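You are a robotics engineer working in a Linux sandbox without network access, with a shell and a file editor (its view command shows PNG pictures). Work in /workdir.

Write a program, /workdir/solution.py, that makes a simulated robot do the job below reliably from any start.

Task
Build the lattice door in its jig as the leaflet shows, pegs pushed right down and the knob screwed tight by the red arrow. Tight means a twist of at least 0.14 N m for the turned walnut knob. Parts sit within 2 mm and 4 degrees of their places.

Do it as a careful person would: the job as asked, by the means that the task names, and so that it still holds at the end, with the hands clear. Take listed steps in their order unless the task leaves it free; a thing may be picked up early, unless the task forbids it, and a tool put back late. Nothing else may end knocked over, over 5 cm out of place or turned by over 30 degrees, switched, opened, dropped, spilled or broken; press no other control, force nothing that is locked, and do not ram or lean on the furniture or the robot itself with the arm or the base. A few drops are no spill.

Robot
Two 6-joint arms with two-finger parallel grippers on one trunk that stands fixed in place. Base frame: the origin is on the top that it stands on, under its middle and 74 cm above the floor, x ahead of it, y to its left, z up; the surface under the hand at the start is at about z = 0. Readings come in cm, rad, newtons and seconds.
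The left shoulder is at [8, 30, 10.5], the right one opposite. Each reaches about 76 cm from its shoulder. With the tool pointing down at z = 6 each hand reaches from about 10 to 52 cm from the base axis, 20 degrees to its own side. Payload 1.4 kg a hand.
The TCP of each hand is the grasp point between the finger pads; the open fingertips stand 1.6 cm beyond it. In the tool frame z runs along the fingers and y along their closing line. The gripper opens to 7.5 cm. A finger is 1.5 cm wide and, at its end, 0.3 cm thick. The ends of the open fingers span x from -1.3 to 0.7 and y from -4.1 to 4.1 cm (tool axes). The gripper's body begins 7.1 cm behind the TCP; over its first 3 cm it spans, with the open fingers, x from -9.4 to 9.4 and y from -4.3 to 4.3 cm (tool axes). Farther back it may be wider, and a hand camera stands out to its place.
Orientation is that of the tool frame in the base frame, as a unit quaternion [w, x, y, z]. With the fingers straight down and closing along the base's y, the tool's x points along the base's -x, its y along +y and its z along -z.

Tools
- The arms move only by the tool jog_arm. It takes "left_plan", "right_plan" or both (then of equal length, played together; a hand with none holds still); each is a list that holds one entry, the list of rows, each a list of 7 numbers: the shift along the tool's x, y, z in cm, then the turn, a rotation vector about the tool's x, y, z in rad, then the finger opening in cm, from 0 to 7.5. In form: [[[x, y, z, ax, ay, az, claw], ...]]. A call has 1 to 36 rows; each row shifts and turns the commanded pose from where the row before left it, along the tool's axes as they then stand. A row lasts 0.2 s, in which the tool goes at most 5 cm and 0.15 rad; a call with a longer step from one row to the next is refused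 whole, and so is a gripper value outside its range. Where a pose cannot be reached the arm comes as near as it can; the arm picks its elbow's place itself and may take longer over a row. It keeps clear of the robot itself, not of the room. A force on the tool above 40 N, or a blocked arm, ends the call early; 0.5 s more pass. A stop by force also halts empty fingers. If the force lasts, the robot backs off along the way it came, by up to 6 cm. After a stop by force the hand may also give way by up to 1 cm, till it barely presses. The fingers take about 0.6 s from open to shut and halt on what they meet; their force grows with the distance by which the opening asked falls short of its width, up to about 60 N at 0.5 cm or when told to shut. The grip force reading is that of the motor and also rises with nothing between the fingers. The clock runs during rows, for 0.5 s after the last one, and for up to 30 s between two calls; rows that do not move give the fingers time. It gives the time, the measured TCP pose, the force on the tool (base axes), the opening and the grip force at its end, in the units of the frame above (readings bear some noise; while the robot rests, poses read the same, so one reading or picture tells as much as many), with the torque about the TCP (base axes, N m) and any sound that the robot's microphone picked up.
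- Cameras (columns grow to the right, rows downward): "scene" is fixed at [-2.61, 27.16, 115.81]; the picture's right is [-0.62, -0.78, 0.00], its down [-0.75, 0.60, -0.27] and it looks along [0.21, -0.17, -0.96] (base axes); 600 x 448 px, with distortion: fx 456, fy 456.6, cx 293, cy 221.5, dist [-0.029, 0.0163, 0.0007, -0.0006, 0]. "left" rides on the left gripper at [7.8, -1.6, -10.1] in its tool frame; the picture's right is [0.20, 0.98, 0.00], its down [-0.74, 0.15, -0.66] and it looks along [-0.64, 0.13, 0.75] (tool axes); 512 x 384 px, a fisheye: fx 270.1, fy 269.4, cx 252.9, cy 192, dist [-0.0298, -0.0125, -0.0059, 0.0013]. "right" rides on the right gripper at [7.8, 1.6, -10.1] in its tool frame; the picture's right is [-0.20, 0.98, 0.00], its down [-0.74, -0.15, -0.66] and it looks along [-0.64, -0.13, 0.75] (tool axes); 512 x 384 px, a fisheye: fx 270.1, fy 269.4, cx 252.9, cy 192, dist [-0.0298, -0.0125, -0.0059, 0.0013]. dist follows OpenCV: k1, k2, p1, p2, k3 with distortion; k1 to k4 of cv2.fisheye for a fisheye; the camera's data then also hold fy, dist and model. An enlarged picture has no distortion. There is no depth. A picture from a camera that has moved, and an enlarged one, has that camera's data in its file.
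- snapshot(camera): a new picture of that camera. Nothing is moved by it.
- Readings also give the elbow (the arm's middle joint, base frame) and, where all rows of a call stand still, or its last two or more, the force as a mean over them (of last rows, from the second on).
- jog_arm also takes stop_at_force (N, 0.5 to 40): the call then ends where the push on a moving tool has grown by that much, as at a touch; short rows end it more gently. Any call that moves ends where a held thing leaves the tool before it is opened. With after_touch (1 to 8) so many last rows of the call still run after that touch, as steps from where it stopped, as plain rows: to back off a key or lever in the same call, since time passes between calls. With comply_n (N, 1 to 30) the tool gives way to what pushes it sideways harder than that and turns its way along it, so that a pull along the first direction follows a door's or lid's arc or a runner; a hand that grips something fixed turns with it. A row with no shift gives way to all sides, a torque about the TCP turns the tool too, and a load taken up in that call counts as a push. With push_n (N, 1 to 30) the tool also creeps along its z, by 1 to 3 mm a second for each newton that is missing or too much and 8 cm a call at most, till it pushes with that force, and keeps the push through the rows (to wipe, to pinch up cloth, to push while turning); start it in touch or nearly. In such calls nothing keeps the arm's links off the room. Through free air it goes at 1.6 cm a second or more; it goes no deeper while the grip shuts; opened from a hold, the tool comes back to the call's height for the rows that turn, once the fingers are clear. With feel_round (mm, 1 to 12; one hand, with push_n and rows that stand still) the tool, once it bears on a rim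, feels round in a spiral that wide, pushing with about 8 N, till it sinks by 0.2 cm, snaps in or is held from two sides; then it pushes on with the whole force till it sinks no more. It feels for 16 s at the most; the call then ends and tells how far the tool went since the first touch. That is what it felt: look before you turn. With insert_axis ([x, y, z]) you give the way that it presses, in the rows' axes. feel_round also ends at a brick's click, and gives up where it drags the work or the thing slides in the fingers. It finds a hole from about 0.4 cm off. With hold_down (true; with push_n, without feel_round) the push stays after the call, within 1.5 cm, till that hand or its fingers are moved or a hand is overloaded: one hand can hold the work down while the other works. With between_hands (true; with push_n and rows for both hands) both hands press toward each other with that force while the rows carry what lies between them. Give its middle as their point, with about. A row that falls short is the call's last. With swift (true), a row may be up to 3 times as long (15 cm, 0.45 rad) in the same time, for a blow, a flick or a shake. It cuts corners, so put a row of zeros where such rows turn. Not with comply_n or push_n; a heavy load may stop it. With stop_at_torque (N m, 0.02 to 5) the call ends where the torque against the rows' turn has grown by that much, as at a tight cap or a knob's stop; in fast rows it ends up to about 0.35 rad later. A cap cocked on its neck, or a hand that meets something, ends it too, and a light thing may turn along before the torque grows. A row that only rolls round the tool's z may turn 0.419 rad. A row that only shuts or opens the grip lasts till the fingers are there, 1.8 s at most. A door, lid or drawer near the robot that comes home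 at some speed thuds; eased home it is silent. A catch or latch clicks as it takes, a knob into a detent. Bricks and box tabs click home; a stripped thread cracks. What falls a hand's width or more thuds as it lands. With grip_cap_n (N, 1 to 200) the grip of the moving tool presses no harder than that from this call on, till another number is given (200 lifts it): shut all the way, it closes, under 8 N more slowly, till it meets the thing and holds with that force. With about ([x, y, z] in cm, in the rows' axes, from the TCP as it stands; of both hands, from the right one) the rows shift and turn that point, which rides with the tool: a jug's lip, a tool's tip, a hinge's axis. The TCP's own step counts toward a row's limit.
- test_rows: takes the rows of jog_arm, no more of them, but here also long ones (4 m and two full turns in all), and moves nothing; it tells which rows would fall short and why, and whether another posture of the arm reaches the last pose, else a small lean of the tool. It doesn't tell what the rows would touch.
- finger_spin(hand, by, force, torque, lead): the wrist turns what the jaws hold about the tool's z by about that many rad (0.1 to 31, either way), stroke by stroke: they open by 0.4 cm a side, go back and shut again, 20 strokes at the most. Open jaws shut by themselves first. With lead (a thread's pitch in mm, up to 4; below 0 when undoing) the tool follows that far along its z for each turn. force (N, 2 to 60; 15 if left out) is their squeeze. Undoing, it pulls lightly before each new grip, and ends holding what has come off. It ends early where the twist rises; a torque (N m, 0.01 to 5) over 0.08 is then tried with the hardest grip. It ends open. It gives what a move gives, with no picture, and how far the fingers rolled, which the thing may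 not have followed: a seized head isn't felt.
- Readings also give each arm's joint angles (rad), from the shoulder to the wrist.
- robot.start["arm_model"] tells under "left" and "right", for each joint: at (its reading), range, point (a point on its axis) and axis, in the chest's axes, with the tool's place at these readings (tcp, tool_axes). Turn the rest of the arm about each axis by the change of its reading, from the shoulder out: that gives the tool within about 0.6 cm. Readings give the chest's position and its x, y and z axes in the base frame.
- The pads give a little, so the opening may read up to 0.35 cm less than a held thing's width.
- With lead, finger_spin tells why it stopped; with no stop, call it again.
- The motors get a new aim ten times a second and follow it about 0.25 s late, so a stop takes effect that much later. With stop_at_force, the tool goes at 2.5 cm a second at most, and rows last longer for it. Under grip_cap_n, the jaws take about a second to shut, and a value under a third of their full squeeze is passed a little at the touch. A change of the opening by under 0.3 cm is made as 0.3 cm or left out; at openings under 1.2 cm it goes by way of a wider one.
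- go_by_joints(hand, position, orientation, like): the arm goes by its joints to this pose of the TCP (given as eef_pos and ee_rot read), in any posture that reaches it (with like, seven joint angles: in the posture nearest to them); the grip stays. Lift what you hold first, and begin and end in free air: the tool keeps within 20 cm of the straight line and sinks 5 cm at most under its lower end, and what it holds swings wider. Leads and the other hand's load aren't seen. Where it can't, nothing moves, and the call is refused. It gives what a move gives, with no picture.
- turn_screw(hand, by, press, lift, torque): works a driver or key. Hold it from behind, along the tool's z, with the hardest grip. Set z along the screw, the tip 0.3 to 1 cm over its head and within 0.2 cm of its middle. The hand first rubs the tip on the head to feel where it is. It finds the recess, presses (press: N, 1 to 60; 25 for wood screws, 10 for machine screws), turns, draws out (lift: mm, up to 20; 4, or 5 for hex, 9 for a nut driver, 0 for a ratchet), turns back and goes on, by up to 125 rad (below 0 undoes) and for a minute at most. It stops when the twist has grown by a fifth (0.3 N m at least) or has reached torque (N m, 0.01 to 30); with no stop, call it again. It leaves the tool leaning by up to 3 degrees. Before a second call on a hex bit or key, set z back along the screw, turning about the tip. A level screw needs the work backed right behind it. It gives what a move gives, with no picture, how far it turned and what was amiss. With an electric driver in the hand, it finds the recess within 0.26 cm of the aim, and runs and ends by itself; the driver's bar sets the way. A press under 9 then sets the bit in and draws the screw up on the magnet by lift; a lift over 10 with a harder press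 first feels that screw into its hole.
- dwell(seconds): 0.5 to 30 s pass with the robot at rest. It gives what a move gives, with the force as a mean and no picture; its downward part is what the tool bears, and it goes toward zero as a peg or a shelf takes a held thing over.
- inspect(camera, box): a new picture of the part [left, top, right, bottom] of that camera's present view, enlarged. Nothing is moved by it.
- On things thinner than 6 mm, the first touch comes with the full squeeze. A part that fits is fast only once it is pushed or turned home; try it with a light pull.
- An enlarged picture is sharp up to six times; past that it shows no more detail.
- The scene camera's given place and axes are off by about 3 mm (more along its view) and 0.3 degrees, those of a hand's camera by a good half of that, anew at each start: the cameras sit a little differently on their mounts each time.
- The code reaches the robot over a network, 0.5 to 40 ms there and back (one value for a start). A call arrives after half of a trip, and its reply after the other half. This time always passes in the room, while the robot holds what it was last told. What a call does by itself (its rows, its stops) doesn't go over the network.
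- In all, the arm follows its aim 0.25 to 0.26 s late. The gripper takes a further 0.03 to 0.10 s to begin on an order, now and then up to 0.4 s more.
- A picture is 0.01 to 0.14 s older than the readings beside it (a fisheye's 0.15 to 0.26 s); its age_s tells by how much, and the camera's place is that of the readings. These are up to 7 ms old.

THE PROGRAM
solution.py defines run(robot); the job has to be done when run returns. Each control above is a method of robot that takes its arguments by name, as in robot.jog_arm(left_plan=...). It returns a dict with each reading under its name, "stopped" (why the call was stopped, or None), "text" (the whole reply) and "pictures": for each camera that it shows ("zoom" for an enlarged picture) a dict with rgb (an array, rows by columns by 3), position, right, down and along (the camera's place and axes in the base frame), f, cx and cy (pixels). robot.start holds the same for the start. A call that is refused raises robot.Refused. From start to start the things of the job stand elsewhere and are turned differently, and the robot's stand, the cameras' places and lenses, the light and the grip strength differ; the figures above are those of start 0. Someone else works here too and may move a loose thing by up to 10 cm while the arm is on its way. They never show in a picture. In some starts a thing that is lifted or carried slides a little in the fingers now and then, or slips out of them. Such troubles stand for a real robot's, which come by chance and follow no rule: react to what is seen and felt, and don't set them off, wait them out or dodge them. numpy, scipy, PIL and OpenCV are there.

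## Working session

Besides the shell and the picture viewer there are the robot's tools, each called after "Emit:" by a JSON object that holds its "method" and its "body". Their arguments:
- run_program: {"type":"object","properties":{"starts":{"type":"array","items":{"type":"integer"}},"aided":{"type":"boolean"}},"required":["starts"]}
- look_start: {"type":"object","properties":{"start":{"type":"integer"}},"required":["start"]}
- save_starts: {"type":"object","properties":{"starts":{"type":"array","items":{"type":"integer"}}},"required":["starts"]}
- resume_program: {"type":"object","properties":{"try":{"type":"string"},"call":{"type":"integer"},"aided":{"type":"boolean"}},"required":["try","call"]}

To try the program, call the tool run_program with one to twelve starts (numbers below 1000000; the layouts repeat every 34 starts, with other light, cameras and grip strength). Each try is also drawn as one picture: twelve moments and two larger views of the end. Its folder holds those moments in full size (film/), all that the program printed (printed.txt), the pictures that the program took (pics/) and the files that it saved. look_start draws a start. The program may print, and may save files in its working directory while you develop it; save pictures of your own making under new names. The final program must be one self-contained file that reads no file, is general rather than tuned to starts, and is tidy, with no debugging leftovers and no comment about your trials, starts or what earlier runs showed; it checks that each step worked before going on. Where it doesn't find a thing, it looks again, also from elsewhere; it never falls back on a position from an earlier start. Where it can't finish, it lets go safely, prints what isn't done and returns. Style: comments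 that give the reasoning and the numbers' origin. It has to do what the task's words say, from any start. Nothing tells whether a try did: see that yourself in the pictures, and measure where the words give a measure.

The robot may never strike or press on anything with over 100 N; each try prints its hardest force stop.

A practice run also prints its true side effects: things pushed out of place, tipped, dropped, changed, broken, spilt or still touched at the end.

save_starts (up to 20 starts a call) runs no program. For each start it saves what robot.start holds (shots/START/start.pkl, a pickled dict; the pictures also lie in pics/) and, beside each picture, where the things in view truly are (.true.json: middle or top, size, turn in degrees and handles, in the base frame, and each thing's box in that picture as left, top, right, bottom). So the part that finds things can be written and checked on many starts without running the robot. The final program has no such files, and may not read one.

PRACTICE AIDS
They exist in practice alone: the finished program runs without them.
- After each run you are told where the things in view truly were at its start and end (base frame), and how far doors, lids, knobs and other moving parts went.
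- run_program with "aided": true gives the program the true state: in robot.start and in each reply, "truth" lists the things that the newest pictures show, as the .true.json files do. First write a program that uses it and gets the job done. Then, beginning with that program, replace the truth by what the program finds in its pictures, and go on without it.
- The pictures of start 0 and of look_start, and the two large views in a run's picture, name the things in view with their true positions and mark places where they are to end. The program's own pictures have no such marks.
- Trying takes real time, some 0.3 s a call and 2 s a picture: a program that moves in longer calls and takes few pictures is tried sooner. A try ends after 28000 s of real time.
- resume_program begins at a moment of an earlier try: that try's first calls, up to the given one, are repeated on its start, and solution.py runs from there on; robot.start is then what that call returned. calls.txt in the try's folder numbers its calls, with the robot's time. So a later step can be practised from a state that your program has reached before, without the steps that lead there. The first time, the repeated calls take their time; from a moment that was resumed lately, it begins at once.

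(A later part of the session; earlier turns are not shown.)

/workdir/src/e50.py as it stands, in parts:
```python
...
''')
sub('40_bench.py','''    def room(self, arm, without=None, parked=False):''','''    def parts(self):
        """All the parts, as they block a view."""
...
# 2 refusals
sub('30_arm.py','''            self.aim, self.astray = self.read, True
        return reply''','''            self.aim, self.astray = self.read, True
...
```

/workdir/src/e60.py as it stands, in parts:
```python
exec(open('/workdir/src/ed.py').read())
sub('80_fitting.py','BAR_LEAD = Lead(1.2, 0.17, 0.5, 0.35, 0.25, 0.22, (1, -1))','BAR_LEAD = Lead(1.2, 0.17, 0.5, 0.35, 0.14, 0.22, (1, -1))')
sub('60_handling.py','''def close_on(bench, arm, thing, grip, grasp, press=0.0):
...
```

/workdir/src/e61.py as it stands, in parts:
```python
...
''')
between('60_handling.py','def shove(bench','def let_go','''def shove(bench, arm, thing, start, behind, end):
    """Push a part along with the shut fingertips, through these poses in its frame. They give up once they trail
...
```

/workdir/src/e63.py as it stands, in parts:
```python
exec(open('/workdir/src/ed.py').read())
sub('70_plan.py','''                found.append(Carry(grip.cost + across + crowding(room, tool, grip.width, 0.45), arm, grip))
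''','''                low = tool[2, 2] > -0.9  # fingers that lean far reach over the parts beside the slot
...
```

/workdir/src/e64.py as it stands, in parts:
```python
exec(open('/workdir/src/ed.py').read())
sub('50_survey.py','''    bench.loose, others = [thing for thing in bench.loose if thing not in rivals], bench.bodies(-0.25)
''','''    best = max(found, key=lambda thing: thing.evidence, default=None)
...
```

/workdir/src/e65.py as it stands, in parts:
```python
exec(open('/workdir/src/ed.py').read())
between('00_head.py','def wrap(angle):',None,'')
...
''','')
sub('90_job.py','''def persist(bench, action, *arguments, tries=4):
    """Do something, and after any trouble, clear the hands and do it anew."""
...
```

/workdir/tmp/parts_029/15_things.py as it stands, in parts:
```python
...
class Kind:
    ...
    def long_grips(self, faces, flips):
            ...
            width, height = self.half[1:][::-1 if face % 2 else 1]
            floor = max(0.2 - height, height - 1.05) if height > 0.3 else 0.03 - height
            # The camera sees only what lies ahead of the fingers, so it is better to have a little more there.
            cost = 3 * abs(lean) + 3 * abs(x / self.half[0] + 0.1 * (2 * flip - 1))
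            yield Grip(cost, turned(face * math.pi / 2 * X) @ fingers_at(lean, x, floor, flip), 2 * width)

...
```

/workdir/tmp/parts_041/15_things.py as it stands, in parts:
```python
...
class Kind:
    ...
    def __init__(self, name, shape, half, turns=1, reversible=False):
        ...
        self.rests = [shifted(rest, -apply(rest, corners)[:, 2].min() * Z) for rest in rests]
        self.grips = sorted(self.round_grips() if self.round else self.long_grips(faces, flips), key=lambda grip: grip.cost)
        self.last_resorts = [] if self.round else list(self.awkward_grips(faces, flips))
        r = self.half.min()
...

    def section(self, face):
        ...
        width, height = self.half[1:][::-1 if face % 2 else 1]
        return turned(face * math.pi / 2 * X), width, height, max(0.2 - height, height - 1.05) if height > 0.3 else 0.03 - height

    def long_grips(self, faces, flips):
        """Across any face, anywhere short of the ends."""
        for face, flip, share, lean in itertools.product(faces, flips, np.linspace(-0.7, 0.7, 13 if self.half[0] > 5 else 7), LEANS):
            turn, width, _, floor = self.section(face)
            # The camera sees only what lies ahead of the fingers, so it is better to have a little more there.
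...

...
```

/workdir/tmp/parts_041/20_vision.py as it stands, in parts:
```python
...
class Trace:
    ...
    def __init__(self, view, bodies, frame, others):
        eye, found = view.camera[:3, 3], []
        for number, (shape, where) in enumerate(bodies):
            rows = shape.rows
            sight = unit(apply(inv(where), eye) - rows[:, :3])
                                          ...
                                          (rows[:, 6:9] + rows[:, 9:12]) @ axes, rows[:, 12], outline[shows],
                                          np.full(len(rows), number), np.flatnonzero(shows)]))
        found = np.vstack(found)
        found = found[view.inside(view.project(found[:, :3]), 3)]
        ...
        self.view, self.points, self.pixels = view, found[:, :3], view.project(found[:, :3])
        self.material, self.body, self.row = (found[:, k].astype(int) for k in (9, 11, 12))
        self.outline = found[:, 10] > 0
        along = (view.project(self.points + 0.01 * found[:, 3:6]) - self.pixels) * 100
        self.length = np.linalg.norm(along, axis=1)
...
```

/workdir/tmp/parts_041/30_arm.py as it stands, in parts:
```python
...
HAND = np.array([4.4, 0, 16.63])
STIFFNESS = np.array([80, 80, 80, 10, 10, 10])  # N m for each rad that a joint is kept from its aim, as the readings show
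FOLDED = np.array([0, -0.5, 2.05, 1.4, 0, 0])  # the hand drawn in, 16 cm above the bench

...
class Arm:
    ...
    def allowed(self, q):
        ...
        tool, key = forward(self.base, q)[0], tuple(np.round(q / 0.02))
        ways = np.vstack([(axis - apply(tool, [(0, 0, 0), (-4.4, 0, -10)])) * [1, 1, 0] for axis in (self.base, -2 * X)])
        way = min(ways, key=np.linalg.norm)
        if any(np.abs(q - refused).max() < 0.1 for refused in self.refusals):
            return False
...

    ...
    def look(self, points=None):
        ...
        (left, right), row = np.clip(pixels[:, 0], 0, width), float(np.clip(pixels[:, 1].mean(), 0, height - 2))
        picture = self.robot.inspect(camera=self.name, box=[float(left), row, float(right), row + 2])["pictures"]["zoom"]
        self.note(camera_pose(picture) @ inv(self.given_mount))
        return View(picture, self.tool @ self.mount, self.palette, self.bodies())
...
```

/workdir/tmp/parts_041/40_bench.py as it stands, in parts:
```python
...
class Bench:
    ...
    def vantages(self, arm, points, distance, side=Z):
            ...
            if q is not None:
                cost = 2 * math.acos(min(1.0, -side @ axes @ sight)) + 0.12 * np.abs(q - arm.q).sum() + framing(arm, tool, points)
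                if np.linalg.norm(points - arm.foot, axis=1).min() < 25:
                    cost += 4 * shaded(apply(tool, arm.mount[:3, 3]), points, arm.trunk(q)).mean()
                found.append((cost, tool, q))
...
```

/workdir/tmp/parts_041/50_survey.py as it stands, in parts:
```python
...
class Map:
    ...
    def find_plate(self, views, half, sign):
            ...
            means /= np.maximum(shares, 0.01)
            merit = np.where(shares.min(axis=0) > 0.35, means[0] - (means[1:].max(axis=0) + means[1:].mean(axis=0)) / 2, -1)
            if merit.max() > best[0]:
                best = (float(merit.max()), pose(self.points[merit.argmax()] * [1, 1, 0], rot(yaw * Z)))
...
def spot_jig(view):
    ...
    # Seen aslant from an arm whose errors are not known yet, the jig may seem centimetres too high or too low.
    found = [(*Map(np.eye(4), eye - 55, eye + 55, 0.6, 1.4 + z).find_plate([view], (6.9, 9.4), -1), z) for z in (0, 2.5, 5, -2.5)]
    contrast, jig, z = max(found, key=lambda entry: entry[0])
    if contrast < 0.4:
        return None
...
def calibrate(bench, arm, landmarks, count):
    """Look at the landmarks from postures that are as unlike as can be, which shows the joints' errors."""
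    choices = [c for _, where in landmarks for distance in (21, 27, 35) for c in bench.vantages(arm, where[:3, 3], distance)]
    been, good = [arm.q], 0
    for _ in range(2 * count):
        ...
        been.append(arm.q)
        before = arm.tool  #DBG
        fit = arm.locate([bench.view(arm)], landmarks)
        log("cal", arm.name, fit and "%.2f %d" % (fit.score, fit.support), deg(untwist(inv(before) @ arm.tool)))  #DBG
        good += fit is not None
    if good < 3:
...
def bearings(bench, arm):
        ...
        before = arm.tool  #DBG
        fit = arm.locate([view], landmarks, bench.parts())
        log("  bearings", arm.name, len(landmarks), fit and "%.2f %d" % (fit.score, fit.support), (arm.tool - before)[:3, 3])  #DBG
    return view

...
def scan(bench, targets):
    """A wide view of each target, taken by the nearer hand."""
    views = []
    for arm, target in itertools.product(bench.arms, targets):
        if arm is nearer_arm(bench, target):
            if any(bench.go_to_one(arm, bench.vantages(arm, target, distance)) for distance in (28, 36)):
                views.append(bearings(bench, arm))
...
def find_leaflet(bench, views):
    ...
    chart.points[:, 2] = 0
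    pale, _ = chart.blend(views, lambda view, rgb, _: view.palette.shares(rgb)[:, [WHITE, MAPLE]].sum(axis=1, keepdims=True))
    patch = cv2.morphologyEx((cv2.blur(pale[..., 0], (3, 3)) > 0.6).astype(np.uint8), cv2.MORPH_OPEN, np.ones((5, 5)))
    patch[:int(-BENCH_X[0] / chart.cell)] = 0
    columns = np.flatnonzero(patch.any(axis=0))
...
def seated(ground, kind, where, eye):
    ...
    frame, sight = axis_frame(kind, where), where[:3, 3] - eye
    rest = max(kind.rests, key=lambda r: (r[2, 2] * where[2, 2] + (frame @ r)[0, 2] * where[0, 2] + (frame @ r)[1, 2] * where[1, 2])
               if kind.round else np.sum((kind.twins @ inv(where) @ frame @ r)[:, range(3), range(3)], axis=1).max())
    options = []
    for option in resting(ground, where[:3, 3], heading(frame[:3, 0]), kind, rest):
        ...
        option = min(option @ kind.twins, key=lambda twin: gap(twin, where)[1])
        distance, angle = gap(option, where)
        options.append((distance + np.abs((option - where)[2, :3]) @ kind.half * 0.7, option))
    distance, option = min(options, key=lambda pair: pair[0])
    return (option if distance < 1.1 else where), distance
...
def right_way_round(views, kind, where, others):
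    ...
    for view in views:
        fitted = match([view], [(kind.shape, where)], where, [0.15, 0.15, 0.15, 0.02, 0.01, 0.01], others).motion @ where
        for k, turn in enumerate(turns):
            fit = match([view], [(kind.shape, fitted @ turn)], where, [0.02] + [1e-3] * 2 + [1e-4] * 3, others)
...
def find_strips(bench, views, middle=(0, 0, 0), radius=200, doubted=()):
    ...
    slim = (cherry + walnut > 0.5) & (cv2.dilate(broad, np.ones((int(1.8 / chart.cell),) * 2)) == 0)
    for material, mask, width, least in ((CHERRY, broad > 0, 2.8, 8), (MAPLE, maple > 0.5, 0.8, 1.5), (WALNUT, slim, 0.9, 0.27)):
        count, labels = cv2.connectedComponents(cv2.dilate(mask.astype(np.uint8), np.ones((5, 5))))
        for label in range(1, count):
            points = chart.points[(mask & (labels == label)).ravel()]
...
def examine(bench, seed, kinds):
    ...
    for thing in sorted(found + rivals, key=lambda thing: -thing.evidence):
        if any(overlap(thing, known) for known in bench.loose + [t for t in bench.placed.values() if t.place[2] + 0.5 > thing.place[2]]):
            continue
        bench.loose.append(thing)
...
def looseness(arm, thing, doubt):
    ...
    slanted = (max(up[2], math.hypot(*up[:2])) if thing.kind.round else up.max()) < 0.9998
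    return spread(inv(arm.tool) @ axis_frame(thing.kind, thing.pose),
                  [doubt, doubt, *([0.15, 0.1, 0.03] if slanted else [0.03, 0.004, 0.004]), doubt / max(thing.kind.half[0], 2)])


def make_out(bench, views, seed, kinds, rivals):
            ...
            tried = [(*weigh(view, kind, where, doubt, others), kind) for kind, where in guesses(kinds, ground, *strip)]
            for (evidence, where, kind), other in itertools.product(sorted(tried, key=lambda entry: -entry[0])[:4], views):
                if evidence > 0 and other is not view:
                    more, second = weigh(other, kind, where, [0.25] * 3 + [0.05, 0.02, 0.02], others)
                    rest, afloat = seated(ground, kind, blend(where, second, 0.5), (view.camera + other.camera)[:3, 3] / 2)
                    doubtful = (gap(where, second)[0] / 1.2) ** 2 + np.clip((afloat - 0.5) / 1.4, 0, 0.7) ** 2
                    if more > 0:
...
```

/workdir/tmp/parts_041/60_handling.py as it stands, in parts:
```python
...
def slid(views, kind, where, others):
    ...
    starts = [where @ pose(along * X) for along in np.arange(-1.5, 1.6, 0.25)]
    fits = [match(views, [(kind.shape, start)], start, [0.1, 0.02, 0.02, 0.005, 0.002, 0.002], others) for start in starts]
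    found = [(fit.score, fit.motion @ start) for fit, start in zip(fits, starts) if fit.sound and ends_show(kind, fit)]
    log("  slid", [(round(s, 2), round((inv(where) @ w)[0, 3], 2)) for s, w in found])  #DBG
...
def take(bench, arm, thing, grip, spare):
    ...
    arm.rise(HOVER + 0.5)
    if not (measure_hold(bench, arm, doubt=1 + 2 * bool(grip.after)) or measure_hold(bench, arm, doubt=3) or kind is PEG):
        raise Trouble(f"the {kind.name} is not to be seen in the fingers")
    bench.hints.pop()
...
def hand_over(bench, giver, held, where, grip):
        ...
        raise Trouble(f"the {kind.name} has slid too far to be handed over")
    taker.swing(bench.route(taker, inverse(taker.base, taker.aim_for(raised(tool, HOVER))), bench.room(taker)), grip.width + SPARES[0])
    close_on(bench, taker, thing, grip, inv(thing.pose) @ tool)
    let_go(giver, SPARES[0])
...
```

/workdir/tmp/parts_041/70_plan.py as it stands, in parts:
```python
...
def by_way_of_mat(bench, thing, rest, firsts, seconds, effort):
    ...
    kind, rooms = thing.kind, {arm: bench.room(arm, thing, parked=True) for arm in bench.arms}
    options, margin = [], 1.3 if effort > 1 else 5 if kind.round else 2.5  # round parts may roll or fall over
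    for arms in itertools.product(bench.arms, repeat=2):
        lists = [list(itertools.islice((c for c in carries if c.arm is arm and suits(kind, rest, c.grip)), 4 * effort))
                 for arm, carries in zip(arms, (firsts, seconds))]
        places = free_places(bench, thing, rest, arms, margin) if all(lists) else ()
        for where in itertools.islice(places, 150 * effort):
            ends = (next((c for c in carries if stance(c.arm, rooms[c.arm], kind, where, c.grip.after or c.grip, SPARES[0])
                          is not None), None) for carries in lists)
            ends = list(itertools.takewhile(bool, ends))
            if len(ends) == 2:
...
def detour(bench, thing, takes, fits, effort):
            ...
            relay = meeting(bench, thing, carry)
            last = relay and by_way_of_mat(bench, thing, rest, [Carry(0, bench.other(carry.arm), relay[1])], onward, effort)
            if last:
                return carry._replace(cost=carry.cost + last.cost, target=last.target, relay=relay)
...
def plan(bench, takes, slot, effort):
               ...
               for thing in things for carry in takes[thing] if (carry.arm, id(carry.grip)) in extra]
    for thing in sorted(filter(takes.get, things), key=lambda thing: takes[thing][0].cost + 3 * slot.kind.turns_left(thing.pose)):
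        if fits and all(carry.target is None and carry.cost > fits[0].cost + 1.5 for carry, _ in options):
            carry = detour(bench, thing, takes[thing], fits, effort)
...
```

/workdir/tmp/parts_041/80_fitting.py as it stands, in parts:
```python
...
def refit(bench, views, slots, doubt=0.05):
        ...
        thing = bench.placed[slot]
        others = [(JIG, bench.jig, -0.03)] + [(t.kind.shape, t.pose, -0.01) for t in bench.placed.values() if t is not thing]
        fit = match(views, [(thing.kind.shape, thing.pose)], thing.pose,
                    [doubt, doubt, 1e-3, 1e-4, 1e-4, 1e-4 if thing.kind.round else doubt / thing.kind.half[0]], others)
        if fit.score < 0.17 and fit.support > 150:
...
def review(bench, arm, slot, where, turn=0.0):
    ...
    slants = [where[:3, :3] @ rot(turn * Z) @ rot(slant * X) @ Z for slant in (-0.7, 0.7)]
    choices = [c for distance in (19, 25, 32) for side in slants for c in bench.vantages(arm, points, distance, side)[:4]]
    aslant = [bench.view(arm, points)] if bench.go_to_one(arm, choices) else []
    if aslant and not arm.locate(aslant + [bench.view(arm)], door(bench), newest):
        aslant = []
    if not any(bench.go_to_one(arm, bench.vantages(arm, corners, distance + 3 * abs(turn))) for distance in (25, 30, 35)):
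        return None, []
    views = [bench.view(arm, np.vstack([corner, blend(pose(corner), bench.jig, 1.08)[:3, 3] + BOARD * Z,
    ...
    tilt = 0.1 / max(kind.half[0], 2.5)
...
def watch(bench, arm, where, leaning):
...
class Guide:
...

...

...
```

```bash
cd /workdir && python3 - <<'EOF'
exec(open('/workdir/src/ed.py').read())
f='15_things.py'
sub(f,'''        self.grips = sorted(self.round_grips() if self.round else self.long_grips(faces, flips), key=lambda grip: grip.cost)
''','''        grips = self.round_grips() if self.round else self.long_grips(faces, flips)
        self.grips = sorted(grips, key=lambda grip: grip.cost)
''')
sub(f,'''        return turned(face * math.pi / 2 * X), width, height, max(0.2 - height, height - 1.05) if height > 0.3 else 0.03 - height
''','''        floor = max(0.2 - height, height - 1.05) if height > 0.3 else 0.03 - height
        return turned(face * math.pi / 2 * X), width, height, floor
''')
sub(f,'''        for face, flip, share, lean in itertools.product(faces, flips, np.linspace(-0.7, 0.7, 13 if self.half[0] > 5 else 7), LEANS):
''','''        shares = np.linspace(-0.7, 0.7, 13 if self.half[0] > 5 else 7)
        for face, flip, share, lean in itertools.product(faces, flips, shares, LEANS):
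''')
f='30_arm.py'
sub(f,'''STIFFNESS = np.array([80, 80, 80, 10, 10, 10])  # N m for each rad that a joint is kept from its aim, as the readings show
''','''STIFFNESS = np.array([80, 80, 80, 10, 10, 10])  # N m for each rad between a joint's aim and its reading
''')
sub(f,'''        ways = np.vstack([(axis - apply(tool, [(0, 0, 0), (-4.4, 0, -10)])) * [1, 1, 0] for axis in (self.base, -2 * X)])
        way = min(ways, key=np.linalg.norm)
''','''        hand = apply(tool, [(0, 0, 0), (-4.4, 0, -10)])
        way = min(np.vstack([(axis - hand) * [1, 1, 0] for axis in (self.base, -2 * X)]), key=np.linalg.norm)
''')
sub(f,'''        picture = self.robot.inspect(camera=self.name, box=[float(left), row, float(right), row + 2])["pictures"]["zoom"]
''','''        reply = self.robot.inspect(camera=self.name, box=[float(left), row, float(right), row + 2])
        picture = reply["pictures"]["zoom"]
''')
f='40_bench.py'
sub(f,'''                cost = 2 * math.acos(min(1.0, -side @ axes @ sight)) + 0.12 * np.abs(q - arm.q).sum() + framing(arm, tool, points)
''','''                cost = 2 * math.acos(min(1.0, -side @ axes @ sight)) + 0.12 * np.abs(q - arm.q).sum()
                cost += framing(arm, tool, points)
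''')
f='50_survey.py'
sub(f,'''            merit = np.where(shares.min(axis=0) > 0.35, means[0] - (means[1:].max(axis=0) + means[1:].mean(axis=0)) / 2, -1)
''','''            contrast = means[0] - (means[1:].max(axis=0) + means[1:].mean(axis=0)) / 2
            merit = np.where(shares.min(axis=0) > 0.35, contrast, -1)
''')
sub(f,'''    found = [(*Map(np.eye(4), eye - 55, eye + 55, 0.6, 1.4 + z).find_plate([view], (6.9, 9.4), -1), z) for z in (0, 2.5, 5, -2.5)]
''','''    found = [(*Map(np.eye(4), eye - 55, eye + 55, 0.6, 1.4 + z).find_plate([view], (6.9, 9.4), -1), z)
             for z in (0, 2.5, 5, -2.5)]
''')
sub(f,'''    choices = [c for _, where in landmarks for distance in (21, 27, 35) for c in bench.vantages(arm, where[:3, 3], distance)]
''','''    choices = [choice for _, where in landmarks for distance in (21, 27, 35)
               for choice in bench.vantages(arm, where[:3, 3], distance)]
''')
sub(f,'''    pale, _ = chart.blend(views, lambda view, rgb, _: view.palette.shares(rgb)[:, [WHITE, MAPLE]].sum(axis=1, keepdims=True))
    patch = cv2.morphologyEx((cv2.blur(pale[..., 0], (3, 3)) > 0.6).astype(np.uint8), cv2.MORPH_OPEN, np.ones((5, 5)))
''','''    pale = chart.blend(views, lambda view, rgb, _: view.palette.shares(rgb)[:, [WHITE, MAPLE]])[0].sum(axis=2)
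    patch = cv2.morphologyEx((cv2.blur(pale, (3, 3)) > 0.6).astype(np.uint8), cv2.MORPH_OPEN, np.ones((5, 5)))
''')
sub(f,'''    rest = max(kind.rests, key=lambda r: (r[2, 2] * where[2, 2] + (frame @ r)[0, 2] * where[0, 2] + (frame @ r)[1, 2] * where[1, 2])
               if kind.round else np.sum((kind.twins @ inv(where) @ frame @ r)[:, range(3), range(3)], axis=1).max())
''','''    rest = max(kind.rests, key=lambda rest: (frame @ rest)[:3, 2] @ where[:3, 2] if kind.round
               else np.trace(kind.twins @ inv(where) @ frame @ rest, axis1=1, axis2=2).max())
''')
sub(f,'''        distance, angle = gap(option, where)
        options.append((distance + np.abs((option - where)[2, :3]) @ kind.half * 0.7, option))
''','''        options.append((gap(option, where)[0] + np.abs((option - where)[2, :3]) @ kind.half * 0.7, option))
''')
sub(f,'''        fitted = match([view], [(kind.shape, where)], where, [0.15, 0.15, 0.15, 0.02, 0.01, 0.01], others).motion @ where
''','''        fitted = match([view], [(kind.shape, where)], where, [0.15] * 3 + [0.02, 0.01, 0.01], others).motion @ where
''')
sub(f,'''    for material, mask, width, least in ((CHERRY, broad > 0, 2.8, 8), (MAPLE, maple > 0.5, 0.8, 1.5), (WALNUT, slim, 0.9, 0.27)):
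''','''    for material, mask, width, least in ((CHERRY, broad > 0, 2.8, 8), (MAPLE, maple > 0.5, 0.8, 1.5),
                                         (WALNUT, slim, 0.9, 0.27)):
''')
sub(f,'''        if any(overlap(thing, known) for known in bench.loose + [t for t in bench.placed.values() if t.place[2] + 0.5 > thing.place[2]]):
''','''        as_high = [known for known in bench.placed.values() if known.place[2] + 0.5 > thing.place[2]]
        if any(overlap(thing, known) for known in bench.loose + as_high):
''')
sub(f,'''    return spread(inv(arm.tool) @ axis_frame(thing.kind, thing.pose),
                  [doubt, doubt, *([0.15, 0.1, 0.03] if slanted else [0.03, 0.004, 0.004]), doubt / max(thing.kind.half[0], 2)])
''','''    off_level = [0.15, 0.1, 0.03] if slanted else [0.03, 0.004, 0.004]
    return spread(inv(arm.tool) @ axis_frame(thing.kind, thing.pose),
                  [doubt, doubt, *off_level, doubt / max(thing.kind.half[0], 2)])
''')
sub(f,'''            for (evidence, where, kind), other in itertools.product(sorted(tried, key=lambda entry: -entry[0])[:4], views):
''','''            tried.sort(key=lambda entry: -entry[0])
            for (evidence, where, kind), other in itertools.product(tried[:4], views):
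''')
sub(f,'''                    rest, afloat = seated(ground, kind, blend(where, second, 0.5), (view.camera + other.camera)[:3, 3] / 2)
''','''                    eye = (view.camera + other.camera)[:3, 3] / 2
                    rest, afloat = seated(ground, kind, blend(where, second, 0.5), eye)
''')
sub(f,'''        fit = arm.locate([view], landmarks, bench.parts())
        log("  bearings"''','''        arm.locate([view], landmarks, bench.parts())
        fit = None  #DBG
        log("  bearings"''')
f='60_handling.py'
sub(f,'''    views = []
    for far in (30, 5)[:1 + (kind.half[0] > 5)]:
        ahead = points[(points[:, 0] > min(-2.5, points[:, 0].max() - 3)) & (points[:, 0] < max(far, points[:, 0].min() + 4))]
''','''    xs, views = points[:, 0], []
    for far in (30, 5)[:1 + (kind.half[0] > 5)]:
        ahead = points[(xs > min(-2.5, xs.max() - 3)) & (xs < max(far, xs.min() + 4))]
''')
sub(f,'''    fits = [match(views, [(kind.shape, start)], start, [0.1, 0.02, 0.02, 0.005, 0.002, 0.002], others) for start in starts]
''','''    doubt = [0.1, 0.02, 0.02, 0.005, 0.002, 0.002]
    fits = [match(views, [(kind.shape, start)], start, doubt, others) for start in starts]
''')
sub(f,'''    if not (measure_hold(bench, arm, doubt=1 + 2 * bool(grip.after)) or measure_hold(bench, arm, doubt=3) or kind is PEG):
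''','''    seen = measure_hold(bench, arm, doubt=3 if grip.after else 1) or measure_hold(bench, arm, doubt=3)
    if not seen and kind is not PEG:  # the fingers may hide a peg
''')
sub(f,'''    taker.swing(bench.route(taker, inverse(taker.base, taker.aim_for(raised(tool, HOVER))), bench.room(taker)), grip.width + SPARES[0])
''','''    hover = inverse(taker.base, taker.aim_for(raised(tool, HOVER)))
    taker.swing(bench.route(taker, hover, bench.room(taker)), grip.width + SPARES[0])
''')
f='70_plan.py'
sub(f,'''    options, margin = [], 1.3 if effort > 1 else 5 if kind.round else 2.5  # round parts may roll or fall over
''','''    options, margin = [], 1.3 if effort > 1 else 5 if kind.round else 2.5  # round parts may roll or fall over

    def works(carry, where):
        return stance(carry.arm, rooms[carry.arm], kind, where, carry.grip.after or carry.grip, SPARES[0]) is not None

''')
sub(f,'''            ends = (next((c for c in carries if stance(c.arm, rooms[c.arm], kind, where, c.grip.after or c.grip, SPARES[0])
                          is not None), None) for carries in lists)
''','''            ends = (next((carry for carry in carries if works(carry, where)), None) for carries in lists)
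''')
sub(f,'''            last = relay and by_way_of_mat(bench, thing, rest, [Carry(0, bench.other(carry.arm), relay[1])], onward, effort)
''','''            relayed = relay and [Carry(0, bench.other(carry.arm), relay[1])]
            last = relayed and by_way_of_mat(bench, thing, rest, relayed, onward, effort)
''')
sub(f,'''    for thing in sorted(filter(takes.get, things), key=lambda thing: takes[thing][0].cost + 3 * slot.kind.turns_left(thing.pose)):
''','''    bother = {thing: takes[thing][0].cost + 3 * slot.kind.turns_left(thing.pose) for thing in things if takes[thing]}
    for thing in sorted(bother, key=bother.get):
''')
f='80_fitting.py'
sub(f,'''        others = [(JIG, bench.jig, -0.03)] + [(t.kind.shape, t.pose, -0.01) for t in bench.placed.values() if t is not thing]
''','''        others = [(JIG, bench.jig, -0.03)]
        others += [(other.kind.shape, other.pose, -0.01) for other in bench.placed.values() if other is not thing]
''')
sub(f,'''    choices = [c for distance in (19, 25, 32) for side in slants for c in bench.vantages(arm, points, distance, side)[:4]]
''','''    choices = [choice for distance in (19, 25, 32) for side in slants
               for choice in bench.vantages(arm, points, distance, side)[:4]]
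''')
sub(f,'''    if not any(bench.go_to_one(arm, bench.vantages(arm, corners, distance + 3 * abs(turn))) for distance in (25, 30, 35)):
''','''    distances = np.add((25, 30, 35), 3 * abs(turn))
    if not any(bench.go_to_one(arm, bench.vantages(arm, corners, distance)) for distance in distances):
''')
sub(f,'''    fit = match(aslant + views, [(kind.shape, where)], where, [0.08, 0.08, 0.2, 0.03, tilt, tilt / 2], bench.bodies(-0.02))
''','''    doubt = [0.08, 0.08, 0.2, 0.03, tilt, tilt / 2]
    fit = match(aslant + views, [(kind.shape, where)], where, doubt, bench.bodies(-0.02))
''')
sub(f,'''                cost = distance / 25 - 3 * min(abs(sight @ abeam), 0.65) - sight[2] + 3 * hidden + framing(other, tool, points)
                choices.append((cost, tool, q))
''','''                cost = distance / 25 - 3 * min(abs(sight @ abeam), 0.65) - sight[2] + 3 * hidden
                choices.append((cost + framing(other, tool, points), tool, q))
''')
sub(f,'''    before = arm.tool  #DBG
    fit = arm.locate([view, bench.view(arm, apply(bench.jig, JIG.rows[:, :3]))], door(bench), [(kind.shape, where, 0.15)])
''','''    before = arm.tool  #DBG
    whole = bench.view(arm, apply(bench.jig, JIG.rows[:, :3]))
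    fit = arm.locate([view, whole], door(bench), [(kind.shape, where, 0.15)])
''')
sub(f,'''    held, before = [(kind.shape, arm.tool @ arm.hold, 0.1)], arm.tool
    fit = arm.locate(views + [bench.view(arm)], door(bench), held)
''','''    held = [(kind.shape, arm.tool @ arm.hold, 0.1)]
    before = arm.tool  #DBG
    fit = arm.locate(views + [bench.view(arm)], door(bench), held)
''')
sub(f,'''        return self.where @ pose(self.corner + self.signs * (along, across, height), axes) @ pose(-self.corner) @ inv(self.arm.hold)
''','''        part = self.where @ pose(self.corner + self.signs * (along, across, height), axes) @ pose(-self.corner)
        return part @ inv(self.arm.hold)
''')
sub(f,'''        return apply(self.arm.hold, self.corner * [spot, 1, 1]), self.where[:3, :3] @ (self.signs * (forth, aside, -down))
''','''        force = self.where[:3, :3] @ (self.signs * (forth, aside, -down))
        return apply(self.arm.hold, self.corner * [spot, 1, 1]), force
''')
sub(f,'''        guide.go((1, dict(spot=-1, down=1.5)), (3, dict(swerve=0.15)), (6, dict(swerve=-0.15)), (3, dict(swerve=0, spot=0)))
''','''        guide.go((1, dict(spot=-1, down=1.5)), (3, dict(swerve=0.15)), (6, dict(swerve=-0.15)),
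                 (3, dict(swerve=0, spot=0)))
''')
sub(f,'''    guide.go((2, dict(forth=0, aside=lead.bias, down=3)), (3, dict(height=min(guide.state["height"], max(guide.height() - 0.3, 0)))))
''','''    lower = min(guide.state["height"], max(guide.height() - 0.3, 0))
    guide.go((2, dict(forth=0, aside=lead.bias, down=3)), (3, dict(height=lower)))
''')
sub(f,'''        guide.go((1, dict(height=max(height - 0.2, 0))), *[(3, dict(forth=a, aside=b)) for a, b in (*pushes, (0, lead.bias))])
''','''        rocking = [(3, dict(forth=a, aside=b)) for a, b in (*pushes, (0, lead.bias))]
        guide.go((1, dict(height=max(height - 0.2, 0))), *rocking)
''')
f='85_knob.py'
sub(f,'''            twists = (turn_about(arm, here, hold, pair, 1) - np.median(free or 0.05) for pair in zip(angles, angles[1:]))
''','''            idle = np.median(free or 0.05)
            twists = (turn_about(arm, here, hold, pair, 1) - idle for pair in zip(angles, angles[1:]))
''')
f='90_job.py'
sub(f,'''    """The best carry or shove toward one of these slots, with its part and its slot. What lies on the jig is in the way,
    so it goes first."""
''','''    """The best carry or shove toward one of these slots, with its part and its slot. What lies on the jig is in
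    the way, so it goes first."""
''')
sub(f,'''        carry = by_way_of_mat(bench, thing, thing.kind.rest_of(thing.pose), ways_to_take(bench, thing, thing.pose), any_way(bench, thing.kind), 4)
''','''        takes = ways_to_take(bench, thing, thing.pose)
        carry = by_way_of_mat(bench, thing, thing.kind.rest_of(thing.pose), takes, any_way(bench, thing.kind), 4)
''')
sub(f,'''        if thing.kind is slots[0].kind is KNOB and gap(thing.pose, slot_pose(bench, slots[0]))[0] < 1.1 and thing.pose[2, 2] > 0.95:
            return screw_home(bench, slots[0], thing)
''','''        if thing.kind is slots[0].kind is KNOB and thing.pose[2, 2] > 0.95:
            if gap(thing.pose, slot_pose(bench, slots[0]))[0] < 1.1:
                return screw_home(bench, slots[0], thing)
''')
f='20_vision.py'
sub(f,'''        for number, (shape, where) in enumerate(bodies):
''','''        for shape, where in bodies:
''')
sub(f,'''                                          np.full(len(rows), number), np.flatnonzero(shows)]))
''','''                                          np.flatnonzero(shows)]))
''')
sub(f,'''        self.material, self.body, self.row = (found[:, k].astype(int) for k in (9, 11, 12))
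        self.outline = found[:, 10] > 0
''','''        self.material, self.outline, self.row = found[:, 9].astype(int), found[:, 10] > 0, found[:, 11].astype(int)
''')
EOF
grep -n '\.body' parts/*.py src/dbg.py; python3 build.py final && python3 src/names.py; python3 build.py
```

```text
unused globals {'MAT', 'finger_shape'}
unused attrs set() unused methods {'__init__'}
lines 2712 long 0 120
```

```bash
cd /workdir && timeout 300 python3 src/t25b.py 32 3
```

```text
32 y17 SHOVE[brace 4.4 12](6s)
3 y12 pR5.6>n pR3.3> sR2.1H
```

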